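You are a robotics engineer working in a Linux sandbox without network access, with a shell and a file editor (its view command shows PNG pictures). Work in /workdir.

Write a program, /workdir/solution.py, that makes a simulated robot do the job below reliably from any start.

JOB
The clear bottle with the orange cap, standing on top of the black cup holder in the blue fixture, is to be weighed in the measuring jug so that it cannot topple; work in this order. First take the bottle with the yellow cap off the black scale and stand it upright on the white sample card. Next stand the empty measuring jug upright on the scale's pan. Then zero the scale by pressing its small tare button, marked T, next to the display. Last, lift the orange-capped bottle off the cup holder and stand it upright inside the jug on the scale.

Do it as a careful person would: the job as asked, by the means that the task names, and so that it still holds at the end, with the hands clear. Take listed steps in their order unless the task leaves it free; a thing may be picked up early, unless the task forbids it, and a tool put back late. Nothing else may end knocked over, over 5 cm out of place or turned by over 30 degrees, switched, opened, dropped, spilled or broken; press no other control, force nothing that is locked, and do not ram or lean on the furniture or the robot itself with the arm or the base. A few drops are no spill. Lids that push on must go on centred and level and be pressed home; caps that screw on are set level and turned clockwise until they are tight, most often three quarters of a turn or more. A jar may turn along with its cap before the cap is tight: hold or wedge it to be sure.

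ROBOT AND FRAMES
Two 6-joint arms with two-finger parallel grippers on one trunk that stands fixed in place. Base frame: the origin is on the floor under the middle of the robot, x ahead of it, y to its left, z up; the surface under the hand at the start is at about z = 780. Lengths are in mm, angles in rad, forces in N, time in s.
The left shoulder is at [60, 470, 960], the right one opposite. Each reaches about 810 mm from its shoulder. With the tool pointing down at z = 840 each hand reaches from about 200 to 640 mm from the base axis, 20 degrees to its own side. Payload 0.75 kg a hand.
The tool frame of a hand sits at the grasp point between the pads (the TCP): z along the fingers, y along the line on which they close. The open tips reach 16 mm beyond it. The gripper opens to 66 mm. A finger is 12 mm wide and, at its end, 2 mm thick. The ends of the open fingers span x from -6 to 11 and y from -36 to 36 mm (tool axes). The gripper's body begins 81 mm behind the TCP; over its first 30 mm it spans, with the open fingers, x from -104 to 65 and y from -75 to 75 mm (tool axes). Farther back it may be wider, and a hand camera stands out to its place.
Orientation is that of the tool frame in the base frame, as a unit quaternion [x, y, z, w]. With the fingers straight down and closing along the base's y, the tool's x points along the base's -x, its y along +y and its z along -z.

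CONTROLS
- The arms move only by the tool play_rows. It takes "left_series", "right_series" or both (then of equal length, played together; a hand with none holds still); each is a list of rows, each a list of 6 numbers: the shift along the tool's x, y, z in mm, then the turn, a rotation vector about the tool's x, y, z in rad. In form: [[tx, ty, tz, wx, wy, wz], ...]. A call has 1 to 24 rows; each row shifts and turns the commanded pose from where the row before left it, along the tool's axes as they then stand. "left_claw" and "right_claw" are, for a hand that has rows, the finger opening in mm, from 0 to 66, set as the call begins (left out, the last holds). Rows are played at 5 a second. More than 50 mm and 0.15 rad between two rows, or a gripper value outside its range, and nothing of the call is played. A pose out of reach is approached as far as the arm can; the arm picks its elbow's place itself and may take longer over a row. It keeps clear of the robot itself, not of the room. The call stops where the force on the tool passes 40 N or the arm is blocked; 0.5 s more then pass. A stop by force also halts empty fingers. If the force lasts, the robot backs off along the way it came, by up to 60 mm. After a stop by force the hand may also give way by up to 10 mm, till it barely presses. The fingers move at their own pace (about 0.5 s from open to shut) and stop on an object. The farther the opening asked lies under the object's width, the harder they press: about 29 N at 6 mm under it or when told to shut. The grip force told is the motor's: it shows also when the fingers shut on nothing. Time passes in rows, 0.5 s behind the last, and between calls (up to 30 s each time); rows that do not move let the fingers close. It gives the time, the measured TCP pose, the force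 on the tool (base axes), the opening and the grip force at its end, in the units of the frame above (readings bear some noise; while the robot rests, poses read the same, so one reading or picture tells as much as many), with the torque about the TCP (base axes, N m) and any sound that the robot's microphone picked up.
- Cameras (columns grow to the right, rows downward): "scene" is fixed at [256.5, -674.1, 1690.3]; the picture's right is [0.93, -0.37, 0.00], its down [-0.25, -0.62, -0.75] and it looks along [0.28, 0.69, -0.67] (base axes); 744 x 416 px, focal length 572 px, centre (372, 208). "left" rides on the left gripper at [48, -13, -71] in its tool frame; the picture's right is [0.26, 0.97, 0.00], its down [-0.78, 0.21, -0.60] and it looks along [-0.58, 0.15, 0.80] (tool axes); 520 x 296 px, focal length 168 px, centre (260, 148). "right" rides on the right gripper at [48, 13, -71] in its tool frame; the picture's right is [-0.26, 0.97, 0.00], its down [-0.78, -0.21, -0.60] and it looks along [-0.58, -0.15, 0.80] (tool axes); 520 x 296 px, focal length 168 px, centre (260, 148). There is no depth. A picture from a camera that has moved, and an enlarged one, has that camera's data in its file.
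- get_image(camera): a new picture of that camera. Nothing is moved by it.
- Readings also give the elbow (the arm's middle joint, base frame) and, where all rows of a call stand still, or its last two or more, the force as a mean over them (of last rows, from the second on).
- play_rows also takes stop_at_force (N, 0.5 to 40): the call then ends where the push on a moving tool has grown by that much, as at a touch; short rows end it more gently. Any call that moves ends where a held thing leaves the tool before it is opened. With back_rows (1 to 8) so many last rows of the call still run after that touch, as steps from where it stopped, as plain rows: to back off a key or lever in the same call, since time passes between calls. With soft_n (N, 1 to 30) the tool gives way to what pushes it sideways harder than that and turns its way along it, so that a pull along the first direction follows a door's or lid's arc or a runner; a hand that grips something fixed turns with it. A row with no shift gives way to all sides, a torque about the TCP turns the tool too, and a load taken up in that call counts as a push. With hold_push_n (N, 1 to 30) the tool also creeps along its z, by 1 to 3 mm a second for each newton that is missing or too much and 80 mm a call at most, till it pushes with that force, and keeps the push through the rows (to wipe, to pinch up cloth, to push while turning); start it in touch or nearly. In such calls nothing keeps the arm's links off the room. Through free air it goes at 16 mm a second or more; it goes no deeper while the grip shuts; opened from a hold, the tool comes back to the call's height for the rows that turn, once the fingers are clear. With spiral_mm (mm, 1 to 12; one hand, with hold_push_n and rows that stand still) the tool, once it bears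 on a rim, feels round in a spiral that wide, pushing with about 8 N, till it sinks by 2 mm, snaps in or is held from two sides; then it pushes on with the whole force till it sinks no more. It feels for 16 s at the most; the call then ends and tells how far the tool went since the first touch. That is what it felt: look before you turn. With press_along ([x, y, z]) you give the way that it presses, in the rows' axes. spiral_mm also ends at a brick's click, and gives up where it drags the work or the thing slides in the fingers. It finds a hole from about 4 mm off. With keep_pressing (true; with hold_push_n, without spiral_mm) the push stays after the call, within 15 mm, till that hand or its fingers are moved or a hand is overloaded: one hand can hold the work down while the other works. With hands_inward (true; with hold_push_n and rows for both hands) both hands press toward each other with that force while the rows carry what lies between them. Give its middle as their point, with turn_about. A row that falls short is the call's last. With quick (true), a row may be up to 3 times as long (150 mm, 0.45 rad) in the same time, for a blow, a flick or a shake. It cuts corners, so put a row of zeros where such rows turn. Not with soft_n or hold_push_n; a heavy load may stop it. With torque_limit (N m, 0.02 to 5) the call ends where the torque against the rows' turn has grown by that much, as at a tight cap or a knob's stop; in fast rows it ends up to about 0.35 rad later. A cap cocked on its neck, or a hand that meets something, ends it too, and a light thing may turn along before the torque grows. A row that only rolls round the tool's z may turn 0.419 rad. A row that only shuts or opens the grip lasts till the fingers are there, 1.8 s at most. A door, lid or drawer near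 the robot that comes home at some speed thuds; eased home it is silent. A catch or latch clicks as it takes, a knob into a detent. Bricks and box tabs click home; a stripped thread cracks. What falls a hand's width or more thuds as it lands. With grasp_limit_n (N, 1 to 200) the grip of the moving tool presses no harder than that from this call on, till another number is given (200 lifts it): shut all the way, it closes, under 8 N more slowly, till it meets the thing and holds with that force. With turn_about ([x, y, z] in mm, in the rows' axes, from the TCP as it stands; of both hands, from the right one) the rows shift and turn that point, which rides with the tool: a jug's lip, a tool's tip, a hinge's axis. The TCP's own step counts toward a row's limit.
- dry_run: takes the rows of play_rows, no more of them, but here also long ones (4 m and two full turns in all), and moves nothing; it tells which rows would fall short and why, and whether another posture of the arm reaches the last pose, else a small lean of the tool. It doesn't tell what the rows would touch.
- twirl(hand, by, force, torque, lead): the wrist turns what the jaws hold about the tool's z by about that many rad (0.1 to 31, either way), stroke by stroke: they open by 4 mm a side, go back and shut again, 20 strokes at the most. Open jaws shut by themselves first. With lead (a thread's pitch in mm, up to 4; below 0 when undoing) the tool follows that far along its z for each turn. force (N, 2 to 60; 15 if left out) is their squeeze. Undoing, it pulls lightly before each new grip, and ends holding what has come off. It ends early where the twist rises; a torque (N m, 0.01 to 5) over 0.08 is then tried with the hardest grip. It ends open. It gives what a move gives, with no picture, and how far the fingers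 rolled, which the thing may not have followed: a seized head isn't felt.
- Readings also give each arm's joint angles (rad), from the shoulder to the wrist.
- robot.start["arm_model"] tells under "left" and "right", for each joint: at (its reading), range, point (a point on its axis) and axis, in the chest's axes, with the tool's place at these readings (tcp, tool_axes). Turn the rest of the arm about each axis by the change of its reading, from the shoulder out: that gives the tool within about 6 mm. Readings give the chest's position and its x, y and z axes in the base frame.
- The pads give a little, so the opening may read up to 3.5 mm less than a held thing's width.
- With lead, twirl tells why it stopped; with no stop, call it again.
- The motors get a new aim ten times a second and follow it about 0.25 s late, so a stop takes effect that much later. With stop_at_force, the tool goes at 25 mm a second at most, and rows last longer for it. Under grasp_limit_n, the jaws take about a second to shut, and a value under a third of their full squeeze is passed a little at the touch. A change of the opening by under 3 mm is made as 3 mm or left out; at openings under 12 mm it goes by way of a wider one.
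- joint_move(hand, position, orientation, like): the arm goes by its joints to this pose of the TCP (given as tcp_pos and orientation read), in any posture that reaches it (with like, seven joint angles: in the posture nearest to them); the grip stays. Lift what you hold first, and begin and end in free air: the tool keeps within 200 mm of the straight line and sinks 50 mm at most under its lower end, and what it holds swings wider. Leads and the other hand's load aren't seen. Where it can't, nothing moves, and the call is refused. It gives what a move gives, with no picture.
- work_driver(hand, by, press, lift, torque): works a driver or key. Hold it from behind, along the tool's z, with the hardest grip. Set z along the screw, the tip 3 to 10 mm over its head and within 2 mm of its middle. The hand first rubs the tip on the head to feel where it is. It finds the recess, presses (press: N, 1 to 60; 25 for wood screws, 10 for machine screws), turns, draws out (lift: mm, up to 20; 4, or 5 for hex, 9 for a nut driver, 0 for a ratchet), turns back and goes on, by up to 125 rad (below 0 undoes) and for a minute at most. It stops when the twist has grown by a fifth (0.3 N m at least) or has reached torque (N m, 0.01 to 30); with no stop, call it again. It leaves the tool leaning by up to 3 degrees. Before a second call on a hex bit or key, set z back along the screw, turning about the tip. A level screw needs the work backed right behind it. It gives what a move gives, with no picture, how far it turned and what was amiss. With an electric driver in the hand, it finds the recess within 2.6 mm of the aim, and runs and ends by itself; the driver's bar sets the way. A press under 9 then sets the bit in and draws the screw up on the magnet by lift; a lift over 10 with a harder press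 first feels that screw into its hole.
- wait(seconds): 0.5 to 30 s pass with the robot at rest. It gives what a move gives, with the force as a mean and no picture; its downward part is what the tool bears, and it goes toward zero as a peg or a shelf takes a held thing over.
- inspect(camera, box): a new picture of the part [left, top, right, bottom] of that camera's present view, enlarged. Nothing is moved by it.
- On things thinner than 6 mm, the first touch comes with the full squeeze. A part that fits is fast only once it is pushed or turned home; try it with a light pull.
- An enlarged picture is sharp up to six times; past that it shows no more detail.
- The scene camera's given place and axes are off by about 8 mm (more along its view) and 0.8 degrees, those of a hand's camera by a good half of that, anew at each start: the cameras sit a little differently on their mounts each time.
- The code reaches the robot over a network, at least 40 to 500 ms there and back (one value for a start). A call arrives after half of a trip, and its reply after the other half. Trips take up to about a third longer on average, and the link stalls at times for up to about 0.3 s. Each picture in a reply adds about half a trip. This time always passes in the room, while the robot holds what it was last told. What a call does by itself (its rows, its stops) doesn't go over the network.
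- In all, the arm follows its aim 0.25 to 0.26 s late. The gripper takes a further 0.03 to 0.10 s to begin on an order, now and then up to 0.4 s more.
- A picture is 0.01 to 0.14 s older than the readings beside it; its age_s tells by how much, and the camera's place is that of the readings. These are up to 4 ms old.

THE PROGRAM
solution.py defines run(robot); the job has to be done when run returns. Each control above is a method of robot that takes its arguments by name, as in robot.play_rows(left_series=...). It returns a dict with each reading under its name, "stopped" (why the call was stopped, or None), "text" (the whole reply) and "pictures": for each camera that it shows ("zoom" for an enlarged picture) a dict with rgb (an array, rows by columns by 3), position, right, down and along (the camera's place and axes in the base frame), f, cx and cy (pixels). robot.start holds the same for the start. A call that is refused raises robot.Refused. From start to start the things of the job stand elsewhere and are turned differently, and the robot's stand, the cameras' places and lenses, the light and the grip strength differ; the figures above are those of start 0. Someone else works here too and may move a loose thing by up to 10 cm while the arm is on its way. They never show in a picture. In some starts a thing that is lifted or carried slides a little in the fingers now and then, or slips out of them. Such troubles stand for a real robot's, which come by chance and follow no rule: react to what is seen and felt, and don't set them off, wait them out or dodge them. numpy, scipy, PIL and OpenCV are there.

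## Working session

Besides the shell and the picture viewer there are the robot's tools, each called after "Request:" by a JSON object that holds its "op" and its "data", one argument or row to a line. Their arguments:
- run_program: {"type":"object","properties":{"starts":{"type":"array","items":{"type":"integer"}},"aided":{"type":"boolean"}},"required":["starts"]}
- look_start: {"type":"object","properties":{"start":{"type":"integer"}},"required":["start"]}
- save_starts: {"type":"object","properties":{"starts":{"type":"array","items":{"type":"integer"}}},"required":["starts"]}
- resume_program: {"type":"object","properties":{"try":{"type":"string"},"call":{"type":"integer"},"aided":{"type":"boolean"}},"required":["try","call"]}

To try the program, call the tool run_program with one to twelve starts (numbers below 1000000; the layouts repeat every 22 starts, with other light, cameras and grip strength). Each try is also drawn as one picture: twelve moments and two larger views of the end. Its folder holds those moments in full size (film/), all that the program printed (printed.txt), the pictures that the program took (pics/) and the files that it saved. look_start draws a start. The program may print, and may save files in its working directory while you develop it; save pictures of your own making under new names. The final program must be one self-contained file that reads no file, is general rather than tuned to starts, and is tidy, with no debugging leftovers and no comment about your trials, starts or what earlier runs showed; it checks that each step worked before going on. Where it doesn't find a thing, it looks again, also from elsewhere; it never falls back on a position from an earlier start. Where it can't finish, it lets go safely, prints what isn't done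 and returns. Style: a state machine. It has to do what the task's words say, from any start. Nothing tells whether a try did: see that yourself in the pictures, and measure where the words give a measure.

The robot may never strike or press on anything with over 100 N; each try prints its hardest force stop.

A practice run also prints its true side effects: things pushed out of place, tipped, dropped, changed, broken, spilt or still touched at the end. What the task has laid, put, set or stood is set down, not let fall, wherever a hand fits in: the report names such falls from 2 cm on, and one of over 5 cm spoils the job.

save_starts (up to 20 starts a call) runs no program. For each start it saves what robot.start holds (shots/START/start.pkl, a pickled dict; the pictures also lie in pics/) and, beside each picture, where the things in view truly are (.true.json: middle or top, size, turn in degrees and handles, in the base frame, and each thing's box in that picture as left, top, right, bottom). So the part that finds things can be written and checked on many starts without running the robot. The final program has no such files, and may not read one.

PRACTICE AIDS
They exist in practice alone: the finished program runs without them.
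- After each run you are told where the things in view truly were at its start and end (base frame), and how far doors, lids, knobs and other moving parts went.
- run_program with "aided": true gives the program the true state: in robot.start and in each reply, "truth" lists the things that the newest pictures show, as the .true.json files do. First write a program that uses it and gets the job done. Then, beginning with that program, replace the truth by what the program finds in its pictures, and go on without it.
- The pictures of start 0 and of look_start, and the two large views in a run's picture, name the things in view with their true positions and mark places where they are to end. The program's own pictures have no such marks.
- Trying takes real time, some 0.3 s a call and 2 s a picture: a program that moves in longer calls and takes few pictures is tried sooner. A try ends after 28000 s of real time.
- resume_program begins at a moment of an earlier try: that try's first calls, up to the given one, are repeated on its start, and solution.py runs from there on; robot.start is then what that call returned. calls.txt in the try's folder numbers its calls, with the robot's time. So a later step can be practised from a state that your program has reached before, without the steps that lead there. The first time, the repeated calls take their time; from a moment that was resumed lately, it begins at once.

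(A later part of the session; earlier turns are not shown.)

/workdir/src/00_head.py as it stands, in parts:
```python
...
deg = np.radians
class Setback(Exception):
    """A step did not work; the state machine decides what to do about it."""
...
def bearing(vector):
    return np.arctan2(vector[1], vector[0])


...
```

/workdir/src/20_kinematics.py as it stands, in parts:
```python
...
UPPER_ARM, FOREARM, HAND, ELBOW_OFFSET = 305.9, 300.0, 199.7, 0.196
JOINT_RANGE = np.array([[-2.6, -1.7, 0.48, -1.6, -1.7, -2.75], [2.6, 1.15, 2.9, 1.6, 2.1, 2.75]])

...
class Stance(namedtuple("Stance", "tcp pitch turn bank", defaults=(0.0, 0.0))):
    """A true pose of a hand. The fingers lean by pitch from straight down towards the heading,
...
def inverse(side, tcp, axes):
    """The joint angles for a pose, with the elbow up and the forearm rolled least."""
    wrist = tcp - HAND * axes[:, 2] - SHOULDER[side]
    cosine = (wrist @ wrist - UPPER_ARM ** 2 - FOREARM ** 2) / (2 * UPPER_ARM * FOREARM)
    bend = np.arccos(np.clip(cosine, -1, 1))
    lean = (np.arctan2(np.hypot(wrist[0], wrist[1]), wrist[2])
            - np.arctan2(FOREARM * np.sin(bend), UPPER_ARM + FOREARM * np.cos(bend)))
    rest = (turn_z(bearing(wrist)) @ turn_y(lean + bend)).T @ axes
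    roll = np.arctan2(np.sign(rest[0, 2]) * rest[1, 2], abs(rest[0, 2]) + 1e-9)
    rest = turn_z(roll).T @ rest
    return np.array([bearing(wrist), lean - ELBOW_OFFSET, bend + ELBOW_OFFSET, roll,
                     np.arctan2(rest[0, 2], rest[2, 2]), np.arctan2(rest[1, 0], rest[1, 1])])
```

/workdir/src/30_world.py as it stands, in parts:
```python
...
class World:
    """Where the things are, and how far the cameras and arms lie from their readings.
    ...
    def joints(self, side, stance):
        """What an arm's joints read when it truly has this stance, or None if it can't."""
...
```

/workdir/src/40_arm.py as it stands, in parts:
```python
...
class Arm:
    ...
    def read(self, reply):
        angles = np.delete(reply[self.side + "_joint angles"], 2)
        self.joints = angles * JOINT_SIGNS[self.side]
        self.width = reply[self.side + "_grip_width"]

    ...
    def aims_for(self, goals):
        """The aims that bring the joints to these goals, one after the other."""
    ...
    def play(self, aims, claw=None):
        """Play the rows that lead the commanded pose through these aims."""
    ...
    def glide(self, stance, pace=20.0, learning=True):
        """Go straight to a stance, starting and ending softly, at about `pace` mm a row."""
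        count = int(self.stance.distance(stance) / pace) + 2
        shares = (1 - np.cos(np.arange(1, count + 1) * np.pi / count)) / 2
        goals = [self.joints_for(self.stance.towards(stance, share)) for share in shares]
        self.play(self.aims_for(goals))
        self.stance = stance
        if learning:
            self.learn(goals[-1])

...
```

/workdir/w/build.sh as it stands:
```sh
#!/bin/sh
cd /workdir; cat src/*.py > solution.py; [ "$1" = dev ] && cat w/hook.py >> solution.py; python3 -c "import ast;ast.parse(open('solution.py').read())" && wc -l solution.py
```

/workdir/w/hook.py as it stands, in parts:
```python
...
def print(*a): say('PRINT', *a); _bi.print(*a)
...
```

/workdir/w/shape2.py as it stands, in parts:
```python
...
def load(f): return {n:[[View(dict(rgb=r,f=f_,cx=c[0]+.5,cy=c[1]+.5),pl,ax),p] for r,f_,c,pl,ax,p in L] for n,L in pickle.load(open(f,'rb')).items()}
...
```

View /workdir/runs/011_start2/film.png

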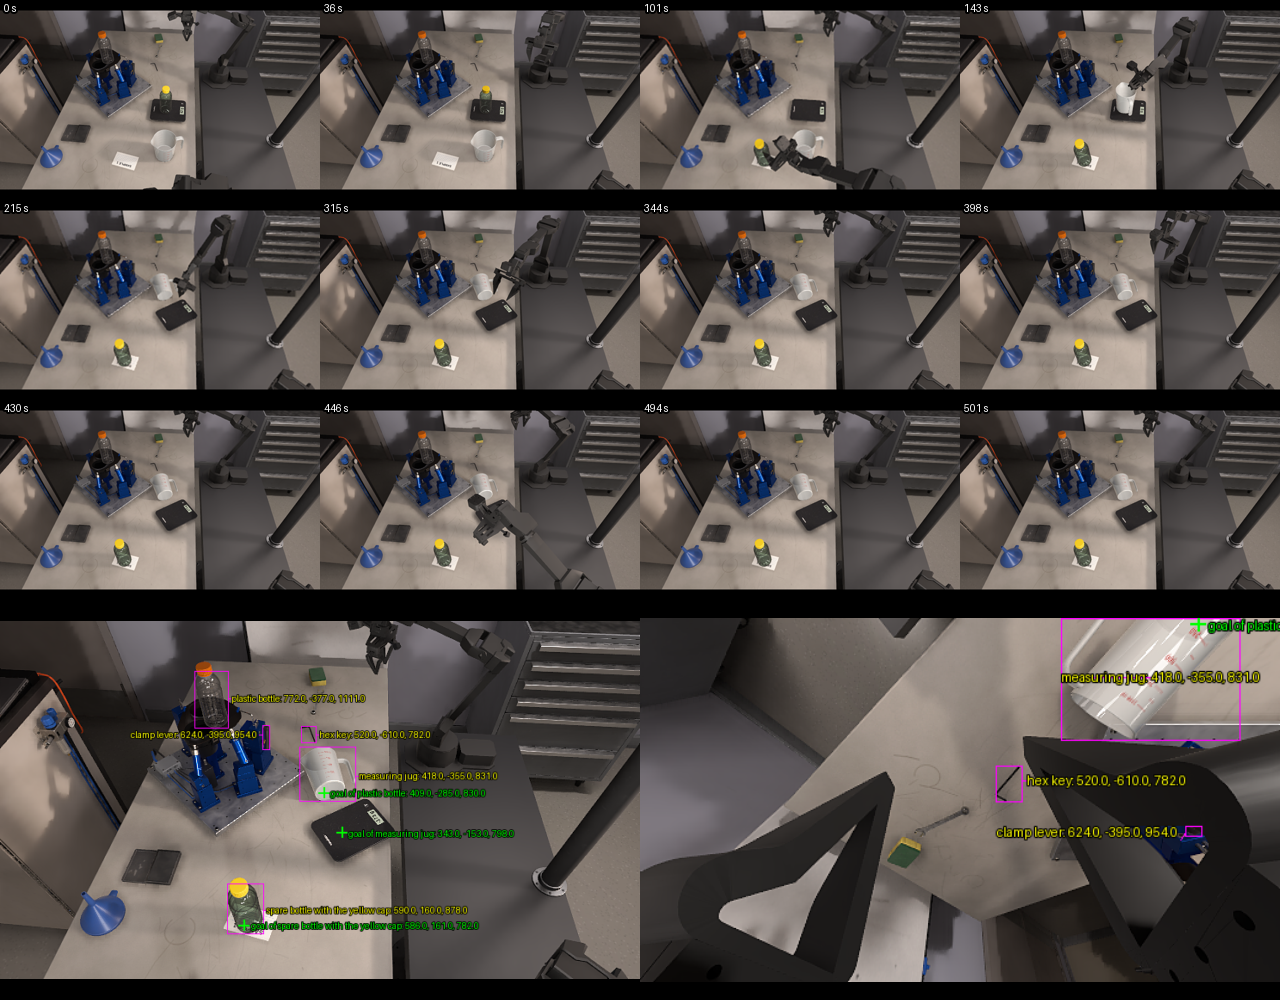

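```bash
cd /workdir && cat > /tmp/a.py <<'E'
exec(open('/workdir/w/dev.py').read())
np.set_printoptions(precision=2)
W=World()
for z in (888,848,830,826,822,818,810):
    print(z,W.joints('right',Stance(np.array([295.,-248,z-1.5]),deg(36),deg(30))))
s=pickle.load(open('shots/0/start.pkl','rb'))
print([ (j.get('range')) for j in s['arm_model']['right']['joints']] if 'joints' in s['arm_model']['right'] else s['arm_model']['right'])
E
python3 /tmp/a.py; for s in 1 4 11; do echo "#### $s"; grep -E '^==|^ - |truth|PRINT|claw|relax' runs/011_start$s/log.txt | awk '/truth/{t=$0; nt++; next} {if(t!=""){print t, "(" nt ")"; t=""; nt=0}; print}' | cut -c1-100 | sed -n '/clear_scale/,$p' | grep -v 'claw 66 66'| tr -s ' ' | head -70; done | head -80
```

```text
888 [ 0.5  -0.12  2.5   1.02  0.51 -1.63]
848 [ 0.5   0.02  2.54  1.35  0.44 -2.  ]
830 [ 0.5   0.09  2.55  1.52  0.43 -2.19]
826 [ 0.5   0.11  2.56  1.56  0.43 -2.24]
822 [ 0.5   0.12  2.56 -1.54 -0.43  0.86]
818 [ 0.5   0.14  2.56 -1.5  -0.43  0.82]
810 [ 0.5   0.17  2.56 -1.42 -0.43  0.73]
{'at': [0.0, -0.33528, 0.0, 1.58424, 0.00105, 1.90014, -0.00349], 'range': [[-3.05433, 3.05433], [-1.81514, 1.22173], [0.0, 0.0], [0.03491, 3.10669], [-3.05433, 3.05433], [-1.8326, 2.19911], [-3.05433, 3.05433]], 'point': [[60.0, -470.0, -48.1], [60.0, -470.0, 0.0], [60.0, -470.0, 0.0], [17.5, -470.0, 302.9], [207.2, -470.0, 366.2], [302.1, -470.0, 397.8], [301.3, -469.9, 293.1]], 'axis': [[0.0, 0.0, 1.0], [0.0001, 1.0, 0.0], [0.0, 0.0, 0.0], [0.0001, 1.0, 0.0], [0.9486, 0.0, 0.3164], [-0.0003, 1.0, 0.001], [-0.0074, 0.001, -1.0]], 'slides': [False, False, False, False, False, False, False], 'tcp': [300.7, -469.8, 198.1], 'tool_axes': [[-1.0, -0.0029, 0.0066], [-0.0029, 1.0, 0.001], [-0.0066, 0.001, -1.0]]}
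#### 1
== clear_scale t=61 call=36 cpu=20
 - pick_up t=74 call=41
 claw 0 39.2 miss [-0.1 -1. 0.2]
 - carry t=83 call=45
 truth Y [700.0, 152.0, 915.0, -58.0, 0.0, 820.0] (3)
 - put_down t=94 call=49
 truth Y [700.0, 152.0, 879.0, -59.0, 1.0, 783.0] (5)
 - release t=107 call=57
 truth Y [702.0, 152.0, 878.0, -58.0, 0.0, 782.0] (1)
 relax [698.0, 156.0, 970.0] p60 t0 miss [-0.3 -0.8 0.1]
 claw 40.2 40.3 miss [0.2 0.1 0.1]
 claw 44.2 44.3 miss [0.3 0.2 0.1]
 claw 49.2 49.3 miss [ 0.4 0.5 -0.5]
 claw 66.0 65.9 miss [-0.7 -1.3 -1.2]
== place_jug t=119 call=66 cpu=22
 - pick_up t=136 call=72
 truth J [405.0, 170.0, 853.0, -22.0, 0.0, 780.0] (1)
 claw 0 3.6 miss [ 1.5 -0.6 -0.8]
 - carry t=147 call=76
 truth J [408.0, -86.0, 890.0, -41.0, 1.0, 816.0] (4)
 - put_down t=162 call=81
 truth J [408.0, -89.0, 871.0, -41.0, 0.0, 798.0] (9)
 - release t=178 call=92
 relax [441.0, -47.0, 929.0] p30 t0 miss [-0.2 0.1 1. ]
 claw 4.6 5.4 miss [ 0.2 -0.3 1.6]
 claw 8.6 9.0 miss [ 0.7 -0.4 1.8]
 claw 13.6 14.0 miss [ 0.7 -0.6 4.7]
 claw 66.0 65.9 miss [ 0.7 -0.6 4.7]
== tare t=189 call=101 cpu=29
 claw 0 0.0 miss [-1.6 0.2 1. ]
 claw 66 65.9 miss [ 1.2 0.5 -0.4]
== place_bottle t=232 call=122 cpu=31
 - pick_up t=253 call=130
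 claw 0 38.9 miss [ 1.3 0. -0.4]
 - carry t=263 call=134
 truth O [398.0, -82.0, 1070.0, -83.0, 1.0, 974.0] (5)
 - put_down t=282 call=140
 truth O [397.0, -82.0, 898.0, -84.0, 1.0, 802.0] (8)
 - release t=300 call=150
 relax [391.0, -81.0, 987.0] p90 t0 miss [0.3 0.4 1.1]
 truth O [398.0, -80.0, 898.0, -84.0, 0.0, 802.0] (1)
 claw 39.9 39.6 miss [-0.1 0.7 1.1]
 claw 43.9 43.6 miss [-0.3 0.9 1.1]
 claw 48.9 48.6 miss [-0. 1.3 1.9]
 claw 66.0 65.9 miss [-0.3 1.5 1.9]
== review t=311 call=160 cpu=35
PRINT The job is done.
#### 4
== clear_scale t=57 call=36 cpu=19
 - pick_up t=70 call=41
 truth Y [398.0, -76.0, 895.0, -90.0, 1.0, 799.0] (1)
 claw 0 39.4 miss [ 1.1 -1.5 -0.8]
 - carry t=78 call=45
 truth Y [717.0, 292.0, 924.0, -48.0, 1.0, 827.0] (4)
 - put_down t=92 call=50
 truth Y [719.0, 292.0, 878.0, -47.0, 1.0, 782.0] (9)
 - release t=106 call=61
 truth Y [721.0, 292.0, 878.0, -47.0, 0.0, 782.0] (1)
 relax [726.0, 291.0, 966.0] p45 t0 miss [ 0.6 -0.3 -0. ]
 claw 40.4 40.8 miss [ 0.6 -0.4 -0. ]
 claw 44.4 44.8 miss [ 0.2 -0.3 -0.6]
 claw 49.4 49.7 miss [ 0.1 0.1 -0.3]
 claw 66.0 65.9 miss [ 0.1 0.1 -0.3]
== place_jug t=118 call=70 cpu=22
 - pick_up t=134 call=76
 truth J [449.0, 289.0, 853.0, 79.0, 1.0, 779.0] (1)
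 claw 0 3.0 miss [-0.3 -0.3 -1.6]
 - carry t=144 call=80
 truth J [390.0, -62.0, 889.0, 105.0, 1.0, 816.0] (5)
 - put_down t=166 call=86
 truth J [392.0, -66.0, 871.0, 106.0, 1.0, 798.0] (9)
 - release t=181 call=98
 relax [350.0, -108.0, 930.0] p30 t0 miss [0.7 0.3 0.8]
 claw 4.0 4.3 miss [ 1.2 -0.5 4.6]
 claw 8.0 8.6 miss [ 1.2 -0.5 4.6]
 claw 13.0 12.7 miss [ 1.4 -0.9 5.4]
 claw 66.0 65.9 miss [ 1.4 -0.9 5.4]
== tare t=192 call=107 cpu=27
 claw 0 0.0 miss [ 0.4 -2. -2.2]
```

```bash
cd /workdir && python3 - <<'E'
s=open('src/20_kinematics.py').read()
s=s.replace('''    """The joint angles for a pose, with the elbow up and the forearm rolled least."""''','''    """The joint angles for a pose. The forearm rolls only if the fingers leave the arm's plane."""''')
s=s.replace('''    roll = np.arctan2(np.sign(rest[0, 2]) * rest[1, 2], abs(rest[0, 2]) + 1e-9)
''','''    roll = bearing(rest[:, 2]) if abs(rest[1, 2]) > 1e-6 else 0.0
''')
s=s.replace("[[-2.6, -1.7, 0.48, -1.6, -1.7, -2.75], [2.6, 1.15, 2.9, 1.6, 2.1, 2.75]]","[[-2.6, -1.7, 0.48, -1.9, -1.7, -2.75], [2.6, 1.15, 2.9, 1.9, 2.1, 2.75]]")
open('src/20_kinematics.py','w').write(s)
s=open('src/40_arm.py').read()
s=s.replace('''        self.play(self.aims_for(goals))
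        self.stance = stance
''','''        if np.abs(np.diff([self.joints, *goals], axis=0)).max() > 0.6:
            raise Setback(f"the {self.side} wrist would swing round")
        self.play(self.aims_for(goals))
        self.stance = stance
''')
open('src/40_arm.py','w').write(s)
E
cat > w/rep.py <<'E'
import sys,re,glob,ast,numpy as np
for d in sorted(sum((glob.glob(f'/workdir/runs/{a}*') for a in sys.argv[1:]),[])):
    T={};held=None;st='';out=[];ph='';tilt={}
    for l in open(d+'/log.txt'):
        if l.startswith('=='): st=l.split()[1];ph='';out.append(st[:9]+('' if st in('survey','calibrate') else '@'+l.split()[3][5:]))
        elif l.startswith(' - '): ph=l.split()[1]
        elif l.startswith('PRINT'): out.append('"'+l[6:70].strip()+'"')
        elif 'SOUND' in l: out.append('<'+l.split(None,3)[3].strip()[:20]+'>')
        elif l.startswith('end'): out.append(l.strip()[:40])
        elif l.startswith('      truth'):
            k=l.split()[1];v=np.array(ast.literal_eval(l[l.index('['):l.index(']')+1]))
            mine={'clear_scale':'Y','place_jug':'J','place_bottle':'O'}.get(st)==k and ph in('carry','put_down')
            if k in T and not mine and (np.abs(v-T[k])[:3].max()>6) : out.append(f'MOVED {k} in {ph} {(v-T[k])[:5].round().astype(int).tolist()}')
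            if v[4]>4 and v[4]>tilt.get(k,0)+3: tilt[k]=v[4];out.append(f'TILT {k} {v[4]:.0f} in {ph}')
            T[k]=v
    e=''
    try:
        j=T['J'][:2]-14.5*np.array([np.cos(np.radians(T['J'][3])),np.sin(np.radians(T['J'][3]))])
        e=f"Y{np.hypot(*(T['Y']-T['C'])[:2]):.0f} J{np.hypot(*(j-T['S'][:2])):.0f} O{np.hypot(*(j-T['O'][:2])):.0f}"
    except KeyError: pass
    print(d.split('/')[-1],e,' '.join(out[2:]))
E
python3 w/rep.py 011 | cut -c1-420; python3 w/t5.py
```

```text
011_start1 Y2 J1 O1 clear_sca@36 place_jug@66 tare@101 <click> place_bot@122 review@160 "The job is done." end t 325.2 calls 165 cpu 36.579491452
011_start10 Y5 J9 O422 clear_sca@35 place_jug@64 tare@96 MOVED J in  [-40, 36, 0, 38, 0] MOVED S in  [-45, 37, 0, 29, 0] <click> "TARE: the right arm was stopped: stopped in row 2 (right hand):" recover@113 tare@123 MOVED J in  [-24, 5, 0, 9, 0] MOVED S in  [-17, 8, 0, 9, 0] <click> "TARE: the display does not show zero" recover@147 place_jug@153 place_jug@181 tare@208 <click> "TARE: the right arm was stopped: stoppe
011_start11 Y7 J5 O9 clear_sca@37 place_jug@66 TILT J 5 in carry tare@101 <click> place_bot@120 review@159 "The job is done." end t 288.9 calls 163 cpu 38.670654526
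011_start2 Y4 J216 O341 clear_sca@35 place_jug@66 MOVED J in pick_up [1, 10, 6, -7, 5] TILT J 5 in pick_up tare@99 <click> MOVED J in  [0, -181, -42, -273, 86] TILT J 86 in  MOVED S in  [-55, 40, 0, 35, 0] MOVED J in  [21, 5, 3, -4, 0] "TARE: the display does not show zero" recover@124 place_jug@130 "PLACE_JUG: the jug is not where it was" recover@136 survey calibrate place_jug@179 "PLACE_JUG: the jug is not where it
011_start4 Y4 J6 O4 clear_sca@36 place_jug@70 tare@107 <click> place_bot@127 review@168 "The job is done." end t 328.2 calls 172 cpu 36.13828953
011_start5 Y4 J178 O308 clear_sca@40 place_jug@77 tare@108 <click> MOVED J in  [39, -92, -40, 82, 85] TILT J 86 in  MOVED S in  [-65, 43, 0, 41, 0] "TARE: the display does not show zero" recover@137 place_jug@143 "PLACE_JUG: the jug is not where it was" recover@147 survey calibrate recover@187 survey calibrate recover@226 survey calibrate recover@265 survey calibrate recover@304 survey calibrate recover@343 give_up@3
0 l p30 c22 n2 z824 rm110 | l p0 t-15>30 c16 n2 z824 rm87 | btn [36.  0.] room31 way34 | r p90 c47 0.8
1 l p60 c31 n2 z824 rm60 | l p30 t0>0 c19 n2 z824 rm108 | btn [36.  0.] room31 way38 | r p90 c47 0.6
2 l p70 c37 n2 z824 rm43 | r p30 t0>-60 c42 n2 z824 rm103 | btn [36. 30.] room31 way26 | r p90 c47 0.9
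3 l p60 c31 n2 z824 rm60 | r p15 t-45>-15 c17 n2 z824 rm69 | btn [36.  0.] room27 way43 | r p90 c47 1.0
4 l p45 c24 n2 z824 rm86 | l p30 t-30>30 c34 n2 z824 rm124 | btn [36.  0.] room31 way38 | r p90 c47 0.8
5 l p70 c37 n3 z824 rm9 | r p15 t45>45 c23 n2 z824 rm62 | btn [36. 30.] room31 way27 | r p90 c47 1.0
6 l p30 c16 n2 z824 rm84 | l p0 t30>30 c12 n2 z824 rm80 | btn [36.  0.] room26 way34 | r p90 c47 1.0
7 l p45 c24 n2 z824 rm62 | l p30 t0>30 c29 n2 z824 rm70 | btn [36. 30.] room11 way17 | r p90 c47 0.7
8 l p60 c31 n3 z824 rm60 | l p42 t-15>0 c25 n2 z824 rm13 | btn [36.  0.] room31 way40 | r p90 c47 1.0
9 l p45 c24 n2 z824 rm86 | l p0 t15>-15 c9 n2 z824 rm80 | btn [36.  0.] room31 way33 | r p90 c47 0.8
10 r p70 c116 n2 z880 rm16 | r p0 t0>-45 c20 n3 z824 rm34 | btn [36. 30.] room31 way15 | r p90 c48 1.6
11 l p45 c24 n2 z824 rm86 | l p30 t15>-45 c38 n2 z824 rm30 | btn [36.  0.] room31 way38 | r p90 c47 0.9
12 l p60 c31 n2 z824 rm60 | r p30 t0>-30 c35 n2 z824 rm115 | btn [36.  0.] room28 way42 | r p90 c47 1.1
13 l p45 c24 n2 z824 rm86 | l p15 t-75>15 c27 n2 z824 rm88 | btn [36.  0.] room31 way36 | r p90 c47 0.8
14 l p45 c24 n2 z824 rm34 | l p30 t15>-45 c38 n2 z824 rm107 | btn [36.  0.] room31 way39 | r p90 c47 0.6
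15 l p45 c24 n2 z824 rm74 | l p30 t-30>30 c34 n2 z824 rm97 | btn [36.  0.] room31 way39 | r p90 c47 0.7
16 l p30 c16 n2 z824 rm51 | l p0 t15>-15 c9 n2 z824 rm101 | btn [36.  0.] room31 way33 | r p90 c47 0.6
17 r p70 c37 n2 z824 rm64 | r p0 t-30>-60 c21 n2 z824 rm20 | btn [36. 30.] room31 way17 | r p84 c115 1.4
18 l p70 c37 n3 z824 rm42 | r p15 t-15>-75 c38 n2 z824 rm65 | btn [36. 30.] room31 way25 | r p90 c47 1.0
19 r p60 c66 n2 z824 rm45 | r p0 t45>15 c9 n2 z824 rm91 | btn [36. 30.] room31 way18 | r p90 c89 0.9
20 l p60 c31 n2 z824 rm60 | l p42 t60>-15 c41 n2 z824 rm68 | btn [ 24. -60.] room3 way29 | r p90 c83 0.8
21 l p30 c16 n2 z824 rm110 | l p15 t0>15 c14 n2 z824 rm73 | btn [36.  0.] room31 way36 | r p90 c47 0.7
```

```bash
cd /workdir && w/build.sh dev; awk '/== place_jug/{f=1} /== tare/{exit} f{print}' runs/011_start2/log.txt | cut -c1-190; grep 'truth' runs/011_start2/log.txt | head -5
```

```text
1502 solution.py
== place_jug t=101 call=66 cpu=21
   glide l [431.0, 253.0, 1120.0] p70 t0 miss [-2.2 -0.   3.2] w 65.8 c 67
   jump l [214.0, 654.0, 1120.0] p0 t0 miss [-2.2  1.9  2.9]
   jump r [299.0, -113.0, 1120.0] p30 t-15 miss [0.5 0.5 1.7]
   glide r [396.0, 31.0, 974.0] p30 t-15 miss [ 0.9 -1.9 -1.3] w 66.1 c 71
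  look right c 73 seen SCJYO Ch-1.02/1.0 Jh-0.71/0.5 Yh+1.04/1.0
    new rY[0.2, 0.4, 0.7] rms [0.25, 0.21, 0.69]
    at S[293, -192, 798, 0] C[586, 163, 782, 169] J[381, 99, 925, 199] Y[589, 163, 966, 0] O[771, -374, 1199, 0]
    err [-2.3 -2.   0.8] [-0.3  0.  -0.1  1.3 -0.8  0.4  0.1 -0.1  0. ] mount [ 3.4 -2.3  2.5] 2.25
 - pick_up t=119 call=73
   glide r [405.0, 42.0, 950.0] p30 t-15 miss [1.4 2.9 2.1] w 66.1 c 74
   glide r [415.0, 52.0, 925.0] p30 t-15 miss [-1.2  0.2 -1.9] w 66.1 c 75
   glide r [420.0, 57.0, 913.0] p30 t-15 miss [ 0.9 -0.7  2.5] w 66.1 c 76
   glide r [420.0, 57.0, 913.0] p30 t-15 miss [-0.5  1.4  0.2] w 66.1 c 77
      truth J [368.0, 104.0, 858.0, -169.0, 5.0, 778.0] 
   claw 0 3.1 miss [ 0.5  1.8 -0.4]
 - carry t=127 call=78
      truth J [366.0, 98.0, 882.0, -169.0, 4.0, 802.0] 
   glide r [420.0, 57.0, 957.0] p30 t-15 miss [ -0.7  -1.8 -20.3] w 3.1 c 79
      truth J [370.0, 26.0, 898.0, 169.0, 4.0, 818.0] 
      truth J [389.0, -118.0, 903.0, 129.0, 5.0, 823.0] 
      truth J [395.0, -175.0, 904.0, 113.0, 5.0, 823.0] 
   glide r [364.0, -239.0, 957.0] p30 t-75 miss [-1.4  2.8  2.9] w 3.1 c 82
  look None c 83 seen SCYO 
    new  rms [0.25, 0.21, 0.69]
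    at S[293, -192, 798, 0] C[586, 163, 782, 169] Y[589, 163, 966, 0] O[771, -374, 1199, 0]
 - put_down t=143 call=83
      truth J [396.0, -178.0, 892.0, 113.0, 5.0, 811.0] 
   glide r [364.0, -239.0, 947.0] p30 t-75 miss [ 0.5 -0.2  1.3] w 3.1 c 84
      truth J [397.0, -178.0, 886.0, 113.0, 5.0, 806.0] 
   glide r [364.0, -239.0, 943.0] p30 t-75 miss [ 0.6 -0.2 -0.4] w 3.1 c 85
      truth J [396.0, -177.0, 882.0, 113.0, 5.0, 802.0] 
   glide r [364.0, -239.0, 939.0] p30 t-75 miss [ 0.6  0.6 -0.6] w 3.1 c 86
      truth J [396.0, -177.0, 877.0, 113.0, 5.0, 797.0] 
   glide r [364.0, -239.0, 935.0] p30 t-75 miss [ 0.5  0.8 -1.1] w 3.1 c 87
      truth J [396.0, -177.0, 875.0, 113.0, 5.0, 795.0] 
   glide r [364.0, -239.0, 931.0] p30 t-75 miss [0.6 0.6 0.7] w 3.1 c 88
   glide r [364.0, -239.0, 927.0] p30 t-75 miss [1.4 1.1 4.8] w 3.1 c 89
      truth J [396.0, -175.0, 873.0, 115.0, 3.0, 795.0] 
   glide r [364.0, -239.0, 923.0] p30 t-75 miss [2.5 2.9 8.8] w 3.5 c 90
 - release t=150 call=90
   relax [366.0, -236.0, 932.0] p30 t-75 miss [ 0.3 -0.3 -0.2]
      truth J [394.0, -176.0, 870.0, 117.0, 0.0, 798.0] 
   claw 4.5 4.9 miss [1.  0.1 0.5]
   claw 8.5 8.0 miss [ 1.2 -0.4  0.3]
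   claw 13.5 14.0 miss [ 1.2 -0.4  0.3]
   claw 66.0 66.1 miss [ 1.8 -0.5  0.7]
    put J [ 399.6 -189.   943.2  120.5]
   glide r [336.0, -217.0, 996.0] p30 t-75 miss [ 1.2 -1.   2.3] w 66.1 c 96
  look right c 99 seen SCJYO Js+1.87/1.0 Jz+1.46/1.0 Sh-0.40/0.7 Jh-0.70/0.5 Oh+0.89/1.0
    new sJ[-0.0, 0.0, -0.1] rO[-0.3, 0.3, 0.7] rms [0.24, 0.21, 0.69]
    at S[293, -192, 798, 0] C[586, 162, 782, 169] J[401, -188, 943, 116] Y[590, 163, 966, 0] O[771, -375, 1199, 0]
    err [-2.1 -2.2  0.8] [-0.3  0.   0.   1.3 -0.9  0.4  0.1 -0.   0. ] mount [ 3.4 -2.3  2.5] 2.25
      truth Y [398.0, -193.0, 893.0, -90.0, 0.0, 798.0] 
      truth C [586.0, 161.0, 782.0, -14.0, 0.0, 0.0] 
      truth J [367.0, 94.0, 852.0, -162.0, 0.0, 780.0] 
      truth S [398.0, -193.0, 798.0, -90.0, 0.0, 0.0] 
      truth O [772.0, -377.0, 1111.0, 142.0, 0.0, 1016.0] 
```

Request:
{"op": "run_program", "data": {
  "starts": [2,5,10,14,15,17,20,21],
  "aided": true
}}

```text
start 2: the program ran to its end; ended at 356 s after 178 calls; force stops 5, the hardest at 40 N; side effects: none; picture: runs/012_start2/film.png
truly, at the start (base frame, mm): spare bottle with the yellow cap middle [398.0, -193.0, 893.0], turned -90.0 degrees; test card top [586.0, 161.0, 782.0], turned -14.0 degrees; measuring jug middle [367.0, 94.0, 852.0], turned -162.0 degrees; bench scale pan top [398.0, -193.0, 798.0], turned -90.0 degrees; bench scale tare button middle [294.0, -248.0, 799.0], slid to -0.0 (shut 0.0, open 2.0); plastic bottle middle [772.0, -377.0, 1111.0], turned 142.0 degrees; bottle cap middle [398.0, -193.0, 983.0], turned -90.0 degrees; bottle cap middle [650.0, 497.0, 1000.0], turned -60.0 degrees; clamp lever middle [624.0, -395.0, 954.0], turned to 0.0 degrees (shut 0.0, open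 75.0); front hold-down finger middle [696.0, -420.0, 1019.0], turned to 0.0 degrees (shut 0.0, open 80.0); black star knob middle [669.0, -376.0, 960.0], turned to 0.0 degrees (shut 0.0, open 270.0); tall bottle middle [650.0, 497.0, 893.0], turned -60.0 degrees
truly, at the end (base frame, mm): spare bottle with the yellow cap middle [587.0, 157.0, 878.0], turned -58.0 degrees; test card top [586.0, 161.0, 782.0], turned -14.0 degrees; measuring jug middle [369.0, 159.0, 852.0], turned -158.0 degrees; bench scale pan top [398.0, -193.0, 798.0], turned -90.0 degrees; plastic bottle middle [772.0, -377.0, 1111.0], turned 142.0 degrees; hex key middle [520.0, -610.0, 782.0], turned -70.0 degrees; clamp lever middle [624.0, -395.0, 954.0], turned to 0.0 degrees (shut 0.0, open 75.0)
truly, parts that move: bench scale tare button slides from 0 (shut) to 2 (open) mm: -0 at the start, -0 to -0 on the way, -0 at the end; clamp lever turns from 0 (shut) to 75 (open) degrees: 0 at the start, 0 to 0 on the way, 0 at the end; front hold-down finger turns from 0 (shut) to 80 (open) degrees: 0 at the start, 0 to 0 on the way, 0 at the end; black star knob turns from 0 (shut) to 270 (open) degrees: 0 at the start, 0 to 0 on the way, 0 at the end
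PLACE_JUG: the right arm was stopped: stopped in row 5 (right hand): the force on the tool passed its limit at 40 N (the readings are from after the stop); the commanded pose is now the measured one
PLACE_JUG: the right arm was stopped: stopped in row 5 (right hand): the force on the tool passed its limit at 40 N (the readings are from after the stop); the commanded pose is now the measured one
PLACE_JUG: the right arm was stopped: stopped in row 5 (right hand): the force on the tool passed its limit at 40 N (the readings are from after the stop); the commanded pose is now the measured one
PLACE_JUG: the right arm was stopped: stopped in row 4 (right hand): the force on the tool passed its limit at 40 N (the readings are from after the stop); the commanded pose is now the measured one
PLACE_JUG: the right arm was stopped: stopped in row 5 (right hand): the force on the tool passed its limit at 40 N (the readings are from after the stop); the commanded pose is now the measured one
Not done: stand the jug on the scale
Not done: zero the scale
Not done: stand the orange-capped bottle in the jug

start 5: the program ran to its end; ended at 358 s after 170 calls; force stops 0; side effects: none; picture: runs/012_start5/film.png
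truly, at the start (base frame, mm): spare bottle with the yellow cap middle [398.0, -185.0, 893.0], turned -90.0 degrees; test card top [702.0, 168.0, 782.0], turned -136.0 degrees; measuring jug middle [443.0, 29.0, 852.0], turned -56.0 degrees; bench scale pan top [398.0, -185.0, 798.0], turned -90.0 degrees; bench scale tare button middle [294.0, -240.0, 799.0], slid to -0.0 (shut 0.0, open 2.0); plastic bottle middle [739.0, -288.0, 1111.0], turned 38.0 degrees; bottle cap middle [398.0, -185.0, 983.0], turned -90.0 degrees; bottle cap middle [650.0, 505.0, 1000.0], turned -60.0 degrees; clamp lever middle [624.0, -295.0, 954.0], turned to 0.0 degrees (shut 0.0, open 75.0); bench scale middle [380.0, -185.0, 789.0], turned -90.0 degrees; tall bottle middle [650.0, 505.0, 893.0], turned -60.0 degrees
truly, at the end (base frame, mm): spare bottle with the yellow cap middle [699.0, 167.0, 878.0], turned -53.0 degrees; test card top [702.0, 167.0, 782.0], turned -136.0 degrees; measuring jug middle [406.0, -192.0, 870.0], turned -66.0 degrees; plastic bottle middle [403.0, -176.0, 897.0], turned 64.0 degrees; bottle cap middle [650.0, 505.0, 1000.0], turned -60.0 degrees; hex key middle [520.0, -510.0, 782.0], turned -70.0 degrees; bottle cap middle [403.0, -176.0, 987.0], turned 64.0 degrees; sample bottle two middle [610.0, 625.0, 875.0], turned -98.0 degrees; spanner middle [505.0, -720.0, 784.0], turned -96.0 degrees
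truly, parts that move: bench scale tare button slides from 0 (shut) to 2 (open) mm: -0 at the start, -0 to 2 on the way, -0 at the end; clamp lever turns from 0 (shut) to 75 (open) degrees: 0 at the start, 0 to 0 on the way, 0 at the end; black star knob turns from 0 (shut) to 270 (open) degrees: 0 at the start, 0 to 0 on the way, 0 at the end; brass thumb screw turns from 0 (shut) to 360 (open) degrees: 0 at the start, 0 to 0 on the way, 0 at the end; front hold-down finger turns from 0 (shut) to 80 (open) degrees: 0 at the start, 0 to 0 on the way, 0 at the end; front probe tip slides from 0 (shut) to 4 (open) mm: 3.2 at the start, 3.2 to 3.4 on the way, 3.4 at the end; rear hold-down finger turns from 0 (shut) to 80 (open) degrees: -0 at the start, -0 to -0 on the way, -0 at the end
The job is done.

start 10: the program ran to its end; ended at 308 s after 167 calls; force stops 0; side effects: none; picture: runs/012_start10/film.png
truly, at the start (base frame, mm): spare bottle with the yellow cap middle [398.0, -271.0, 893.0], turned -90.0 degrees; test card top [608.0, 44.0, 782.0], turned 77.0 degrees; measuring jug middle [405.0, -64.0, 852.0], turned 24.0 degrees; bench scale pan top [398.0, -271.0, 798.0], turned -90.0 degrees; bench scale tare button middle [294.0, -326.0, 799.0], slid to -0.0 (shut 0.0, open 2.0); plastic bottle middle [737.0, -285.0, 1111.0], turned 69.0 degrees; bottle cap middle [398.0, -271.0, 983.0], turned -90.0 degrees; bottle cap middle [650.0, 419.0, 1000.0], turned -60.0 degrees; clamp lever middle [624.0, -295.0, 954.0], turned to 0.0 degrees (shut 0.0, open 75.0); sample bottle two middle [610.0, 539.0, 875.0], turned -98.0 degrees; bottle cap middle [737.0, -285.0, 1201.0], turned 69.0 degrees; bench scale middle [380.0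, -271.0, 789.0], turned -90.0 degrees; front hold-down finger middle [696.0, -320.0, 1019.0], turned to 0.0 degrees (shut 0.0, open 80.0); tall bottle middle [650.0, 419.0, 893.0], turned -60.0 degrees
truly, at the end (base frame, mm): spare bottle with the yellow cap middle [602.0, 49.0, 878.0], turned -77.0 degrees; test card top [608.0, 44.0, 782.0], turned 77.0 degrees; measuring jug middle [413.0, -280.0, 870.0], turned -54.0 degrees; bench scale pan top [398.0, -271.0, 798.0], turned -90.0 degrees; plastic bottle middle [406.0, -269.0, 897.0], turned 84.0 degrees; jug top [404.0, -268.0, 802.0], turned -54.0 degrees; bottle cap middle [406.0, -269.0, 987.0], turned 84.0 degrees; hex key middle [520.0, -510.0, 782.0], turned -70.0 degrees; sample bottle two middle [610.0, 539.0, 875.0], turned -98.0 degrees; spanner middle [505.0, -720.0, 784.0], turned -96.0 degrees
truly, parts that move: bench scale tare button slides from 0 (shut) to 2 (open) mm: -0 at the start, -0 to 2 on the way, -0 at the end; clamp lever turns from 0 (shut) to 75 (open) degrees: 0 at the start, 0 to 0 on the way, 0 at the end; front hold-down finger turns from 0 (shut) to 80 (open) degrees: 0 at the start, 0 to 0 on the way, 0 at the end; black star knob turns from 0 (shut) to 270 (open) degrees: 0 at the start, 0 to 0 on the way, 0 at the end; brass thumb screw turns from 0 (shut) to 360 (open) degrees: 0 at the start, 0 to 0 on the way, 0 at the end; front probe tip slides from 0 (shut) to 4 (open) mm: 3.2 at the start, 3.2 to 3.4 on the way, 3.4 at the end; left probe tip slides from 0 (shut) to 4 (open) mm: 3 at the start, 2.9 to 3 on the way, 2.9 at the end; rear hold-down finger turns from 0 (shut) to 80 (open) degrees: -0 at the start, -0 to -0 on the way, -0 at the end
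The job is done.

start 14: the program ran to its end; ended at 288 s after 154 calls; force stops 0; side effects: none; picture: runs/012_start14/film.png
truly, at the start (base frame, mm): spare bottle with the yellow cap middle [398.0, -81.0, 893.0], turned -90.0 degrees; test card top [640.0, 300.0, 782.0], turned 56.0 degrees; measuring jug middle [389.0, 167.0, 852.0], turned -169.0 degrees; bench scale pan top [398.0, -81.0, 798.0], turned -90.0 degrees; bench scale tare button middle [294.0, -136.0, 799.0], slid to -0.0 (shut 0.0, open 2.0); plastic bottle middle [749.0, -258.0, 1111.0], turned 41.0 degrees; bottle cap middle [650.0, 609.0, 1000.0], turned -60.0 degrees; clamp lever middle [624.0, -295.0, 954.0], turned to 0.0 degrees (shut 0.0, open 75.0); hex key middle [520.0, -510.0, 782.0], turned -70.0 degrees; bottle cap middle [398.0, -81.0, 983.0], turned -90.0 degrees; front hold-down finger middle [696.0, -320.0, 1019.0], turned to 0.0 degrees (shut 0.0, open 80.0)
truly, at the end (base frame, mm): spare bottle with the yellow cap middle [642.0, 301.0, 878.0], turned -48.0 degrees; test card top [641.0, 300.0, 782.0], turned 56.0 degrees; measuring jug middle [394.0, -70.0, 870.0], turned 112.0 degrees; bench scale tare button middle [294.0, -136.0, 799.0], slid to -0.0 (shut 0.0, open 2.0); plastic bottle middle [403.0, -82.0, 897.0], turned 72.0 degrees; hex key middle [520.0, -510.0, 782.0], turned -70.0 degrees; spanner middle [505.0, -720.0, 784.0], turned -96.0 degrees
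truly, parts that move: bench scale tare button slides from 0 (shut) to 2 (open) mm: -0 at the start, -0 to 2 on the way, -0 at the end; clamp lever turns from 0 (shut) to 75 (open) degrees: 0 at the start, 0 to 0 on the way, 0 at the end; front hold-down finger turns from 0 (shut) to 80 (open) degrees: 0 at the start, 0 to 0 on the way, 0 at the end; black star knob turns from 0 (shut) to 270 (open) degrees: 0 at the start, 0 to 0 on the way, 0 at the end; brass thumb screw turns from 0 (shut) to 360 (open) degrees: 0 at the start, 0 to 0 on the way, 0 at the end; front probe tip slides from 0 (shut) to 4 (open) mm: 3.2 at the start, 3.2 to 3.4 on the way, 3.4 at the end; left probe tip slides from 0 (shut) to 4 (open) mm: 3 at the start, 3 to 3 on the way, 3 at the end; rear hold-down finger turns from 0 (shut) to 80 (open) degrees: -0 at the start, -0 to -0 on the way, -0 at the end
The job is done.

start 15: the program ran to its end; ended at 301 s after 169 calls; force stops 0; side effects: none; picture: runs/012_start15/film.png
truly, at the start (base frame, mm): spare bottle with the yellow cap middle [398.0, -96.0, 893.0], turned -90.0 degrees; test card top [665.0, 262.0, 782.0], turned 111.0 degrees; measuring jug middle [425.0, 236.0, 852.0], turned 81.0 degrees; bench scale pan top [398.0, -96.0, 798.0], turned -90.0 degrees; bench scale tare button middle [294.0, -151.0, 799.0], slid to -0.0 (shut 0.0, open 2.0); plastic bottle middle [742.0, -262.0, 1111.0], turned -74.0 degrees; bottle cap middle [650.0, 594.0, 1000.0], turned -60.0 degrees; clamp lever middle [624.0, -295.0, 954.0], turned to 0.0 degrees (shut 0.0, open 75.0); bottle cap middle [398.0, -96.0, 983.0], turned -90.0 degrees; hex key middle [520.0, -510.0, 782.0], turned -70.0 degrees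; front hold-down finger middle [696.0, -320.0, 1019.0], turned to 0.0 degrees (shut 0.0, open 80.0)
truly, at the end (base frame, mm): spare bottle with the yellow cap middle [665.0, 260.0, 878.0], turned -50.0 degrees; test card top [665.0, 262.0, 782.0], turned 111.0 degrees; measuring jug middle [394.0, -88.0, 870.0], turned 118.0 degrees; plastic bottle middle [409.0, -102.0, 897.0], turned -46.0 degrees; hex key middle [520.0, -510.0, 782.0], turned -70.0 degrees; spanner middle [505.0, -720.0, 784.0], turned -96.0 degrees
truly, parts that move: bench scale tare button slides from 0 (shut) to 2 (open) mm: -0 at the start, -0 to 2 on the way, -0 at the end; clamp lever turns from 0 (shut) to 75 (open) degrees: 0 at the start, 0 to 0 on the way, 0 at the end; front hold-down finger turns from 0 (shut) to 80 (open) degrees: 0 at the start, 0 to 0 on the way, 0 at the end; black star knob turns from 0 (shut) to 270 (open) degrees: 0 at the start, 0 to 0 on the way, 0 at the end; front probe tip slides from 0 (shut) to 4 (open) mm: 3.3 at the start, 3.3 to 3.4 on the way, 3.4 at the end; rear hold-down finger turns from 0 (shut) to 80 (open) degrees: -0 at the start, -0 to -0 on the way, -0 at the end
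The job is done.

start 17: the program ran to its end; ended at 411 s after 207 calls; force stops 3, the hardest at 44 N; side effects: bottle was dropped, not set down; picture: runs/012_start17/film.png
truly, at the start (base frame, mm): spare bottle with the yellow cap middle [398.0, -312.0, 893.0], turned -90.0 degrees; test card top [571.0, 70.0, 782.0], turned 114.0 degrees; measuring jug middle [287.0, -54.0, 852.0], turned -177.0 degrees; bench scale pan top [398.0, -312.0, 798.0], turned -90.0 degrees; bench scale tare button middle [294.0, -367.0, 799.0], slid to -0.0 (shut 0.0, open 2.0); plastic bottle middle [768.0, -314.0, 1111.0], turned 102.0 degrees; jug top [302.0, -53.0, 784.0], turned -177.0 degrees; bottle cap middle [398.0, -312.0, 983.0], turned -90.0 degrees; bottle cap middle [650.0, 378.0, 1000.0], turned -60.0 degrees; sample bottle two middle [610.0, 498.0, 875.0], turned -98.0 degrees
truly, at the end (base frame, mm): spare bottle with the yellow cap middle [569.0, 70.0, 878.0], turned -69.0 degrees; test card top [571.0, 70.0, 782.0], turned 114.0 degrees; measuring jug middle [389.0, -298.0, 870.0], turned 133.0 degrees; bench scale pan top [398.0, -312.0, 798.0], turned -90.0 degrees; bench scale tare button middle [294.0, -367.0, 799.0], slid to -0.0 (shut 0.0, open 2.0); plastic bottle middle [391.0, -306.0, 897.0], turned 124.0 degrees; jug top [399.0, -309.0, 802.0], turned 133.0 degrees; bottle cap middle [391.0, -306.0, 987.0], turned 124.0 degrees; hex key middle [520.0, -510.0, 782.0], turned -70.0 degrees; bench scale middle [380.0, -312.0, 789.0], turned -90.0 degrees; spanner middle [505.0, -720.0, 784.0], turned -96.0 degrees
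truly, parts that move: bench scale tare button slides from 0 (shut) to 2 (open) mm: -0 at the start, -0 to 2 on the way, -0 at the end; front hold-down finger turns from 0 (shut) to 80 (open) degrees: 0 at the start, 0 to 0 on the way, 0 at the end; clamp lever turns from 0 (shut) to 75 (open) degrees: 0 at the start, 0 to 0 on the way, 0 at the end; black star knob turns from 0 (shut) to 270 (open) degrees: 0 at the start, 0 to 0 on the way, 0 at the end; brass thumb screw turns from 0 (shut) to 360 (open) degrees: 0 at the start, 0 to 0 on the way, 0 at the end; front probe tip slides from 0 (shut) to 4 (open) mm: 3.2 at the start, 3.2 to 3.2 on the way, 3.2 at the end; rear hold-down finger turns from 0 (shut) to 80 (open) degrees: -0 at the start, -0 to -0 on the way, -0 at the end; rear steel lock screw turns from 0 (shut) to 180 (open) degrees: 0 at the start, 0 to 0 on the way, 0 at the end
TARE: the right arm was stopped: stopped in row 2 (right hand): the force on the tool passed its limit at 41 N (the readings are from after the stop); the commanded pose is now the measured one
TARE: the right arm was stopped: stopped in row 2 (right hand): the force on the tool passed its limit at 44 N (the readings are from after the stop); the commanded pose is now the measured one
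TARE: the right arm was stopped: stopped in row 2 (right hand): the force on the tool passed its limit at 41 N (the readings are from after the stop); the commanded pose is now the measured one
PLACE_BOTTLE: the right arm was stopped: out of reach
The job is done.

start 20: the program ran to its end; ended at 486 s after 255 calls; force stops 0; side effects: none; picture: runs/012_start20/film.png
truly, at the start (base frame, mm): spare bottle with the yellow cap middle [311.0, -180.0, 893.0], turned -90.0 degrees; test card top [657.0, 111.0, 782.0], turned -11.0 degrees; measuring jug middle [351.0, 148.0, 852.0], turned -139.0 degrees; bench scale pan top [311.0, -180.0, 798.0], turned -90.0 degrees; plastic bottle middle [775.0, -351.0, 1111.0], turned 41.0 degrees; jug top [362.0, 158.0, 784.0], turned -139.0 degrees; bottle cap middle [563.0, 510.0, 1000.0], turned -60.0 degrees; bottle cap middle [311.0, -180.0, 983.0], turned -90.0 degrees; tall bottle middle [563.0, 510.0, 893.0], turned -60.0 degrees; clamp lever middle [624.0, -345.0, 954.0], turned to 0.0 degrees (shut 0.0, open 75.0); sample bottle two middle [523.0, 630.0, 875.0], turned -98.0 degrees; front hold-down finger middle [696.0, -370.0, 1019.0], turned to 0.0 degrees (shut 0.0, open 80.0); black star knob middle [669.0, -326.0, 960.0], turned to 0.0 degrees (shut 0.0, open 270.0); hex key middle [520.0, -560.0, 782.0], turned -70.0 degrees
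truly, at the end (base frame, mm): spare bottle with the yellow cap middle [656.0, 111.0, 878.0], turned -52.0 degrees; measuring jug middle [300.0, -173.0, 870.0], turned 127.0 degrees; bench scale tare button middle [208.0, -235.0, 799.0], slid to -0.0 (shut 0.0, open 2.0); plastic bottle middle [775.0, -351.0, 1111.0], turned 41.0 degrees; hex key middle [520.0, -560.0, 782.0], turned -70.0 degrees; clamp lever middle [624.0, -345.0, 954.0], turned to 0.0 degrees (shut 0.0, open 75.0); spanner middle [505.0, -770.0, 784.0], turned -96.0 degrees
truly, parts that move: clamp lever turns from 0 (shut) to 75 (open) degrees: 0 at the start, 0 to 0 on the way, 0 at the end; front hold-down finger turns from 0 (shut) to 80 (open) degrees: 0 at the start, 0 to 0 on the way, 0 at the end; black star knob turns from 0 (shut) to 270 (open) degrees: 0 at the start, 0 to 0 on the way, 0 at the end; bench scale tare button slides from 0 (shut) to 2 (open) mm: -0 at the start, -0 to 2.1 on the way, -0 at the end; brass thumb screw turns from 0 (shut) to 360 (open) degrees: 0 at the start, 0 to 0 on the way, 0 at the end; front probe tip slides from 0 (shut) to 4 (open) mm: 3.3 at the start, 3.3 to 3.3 on the way, 3.3 at the end
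TARE: the display does not show zero
TARE: the display does not show zero
TARE: the display does not show zero
TARE: the display does not show zero
TARE: the display does not show zero
TARE: the display does not show zero
Not done: zero the scale
Not done: stand the orange-capped bottle in the jug

start 21: the program ran to its end; ended at 328 s after 184 calls; force stops 2, the hardest at 40 N; side effects: none; picture: runs/012_start21/film.png
truly, at the start (base frame, mm): spare bottle with the yellow cap middle [398.0, -23.0, 893.0], turned -90.0 degrees; test card top [569.0, 169.0, 782.0], turned -165.0 degrees; measuring jug middle [360.0, 305.0, 852.0], turned -27.0 degrees; bench scale pan top [398.0, -23.0, 798.0], turned -90.0 degrees; bench scale tare button middle [294.0, -78.0, 799.0], slid to -0.0 (shut 0.0, open 2.0); plastic bottle middle [767.0, -274.0, 1111.0], turned -121.0 degrees; jug top [347.0, 312.0, 784.0], turned -27.0 degrees; bottle cap middle [650.0, 667.0, 1000.0], turned -60.0 degrees; hex key middle [520.0, -510.0, 782.0], turned -70.0 degrees
truly, at the end (base frame, mm): spare bottle with the yellow cap middle [563.0, 168.0, 878.0], turned -65.0 degrees; test card top [569.0, 169.0, 782.0], turned -165.0 degrees; measuring jug middle [418.0, -32.0, 870.0], turned -25.0 degrees; bench scale pan top [398.0, -23.0, 798.0], turned -90.0 degrees; bench scale tare button middle [294.0, -78.0, 799.0], slid to -0.0 (shut 0.0, open 2.0); plastic bottle middle [406.0, -24.0, 897.0], turned -91.0 degrees; jug top [404.0, -26.0, 802.0], turned -25.0 degrees; bottle cap middle [650.0, 667.0, 1000.0], turned -60.0 degrees; spanner middle [505.0, -720.0, 784.0], turned -96.0 degrees
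truly, parts that move: bench scale tare button slides from 0 (shut) to 2 (open) mm: -0 at the start, -0 to 2 on the way, -0 at the end; clamp lever turns from 0 (shut) to 75 (open) degrees: 0 at the start, 0 to 0 on the way, 0 at the end; black star knob turns from 0 (shut) to 270 (open) degrees: 0 at the start, 0 to 0 on the way, 0 at the end; brass thumb screw turns from 0 (shut) to 360 (open) degrees: 0 at the start, 0 to 0 on the way, 0 at the end; front probe tip slides from 0 (shut) to 4 (open) mm: 3.2 at the start, 3.2 to 3.4 on the way, 3.4 at the end; front hold-down finger turns from 0 (shut) to 80 (open) degrees: 0 at the start, 0 to 0 on the way, 0 at the end
PLACE_BOTTLE: the right arm was stopped: stopped in row 5 (right hand): the force on the tool passed its limit at 40 N (the readings are from after the stop); the commanded pose is now the measured one
RECOVER: the right arm was stopped: stopped in row 4 (right hand): the force on the tool passed its limit at 40 N (the readings are from after the stop); the commanded pose is now the measured one
The job is done.
```

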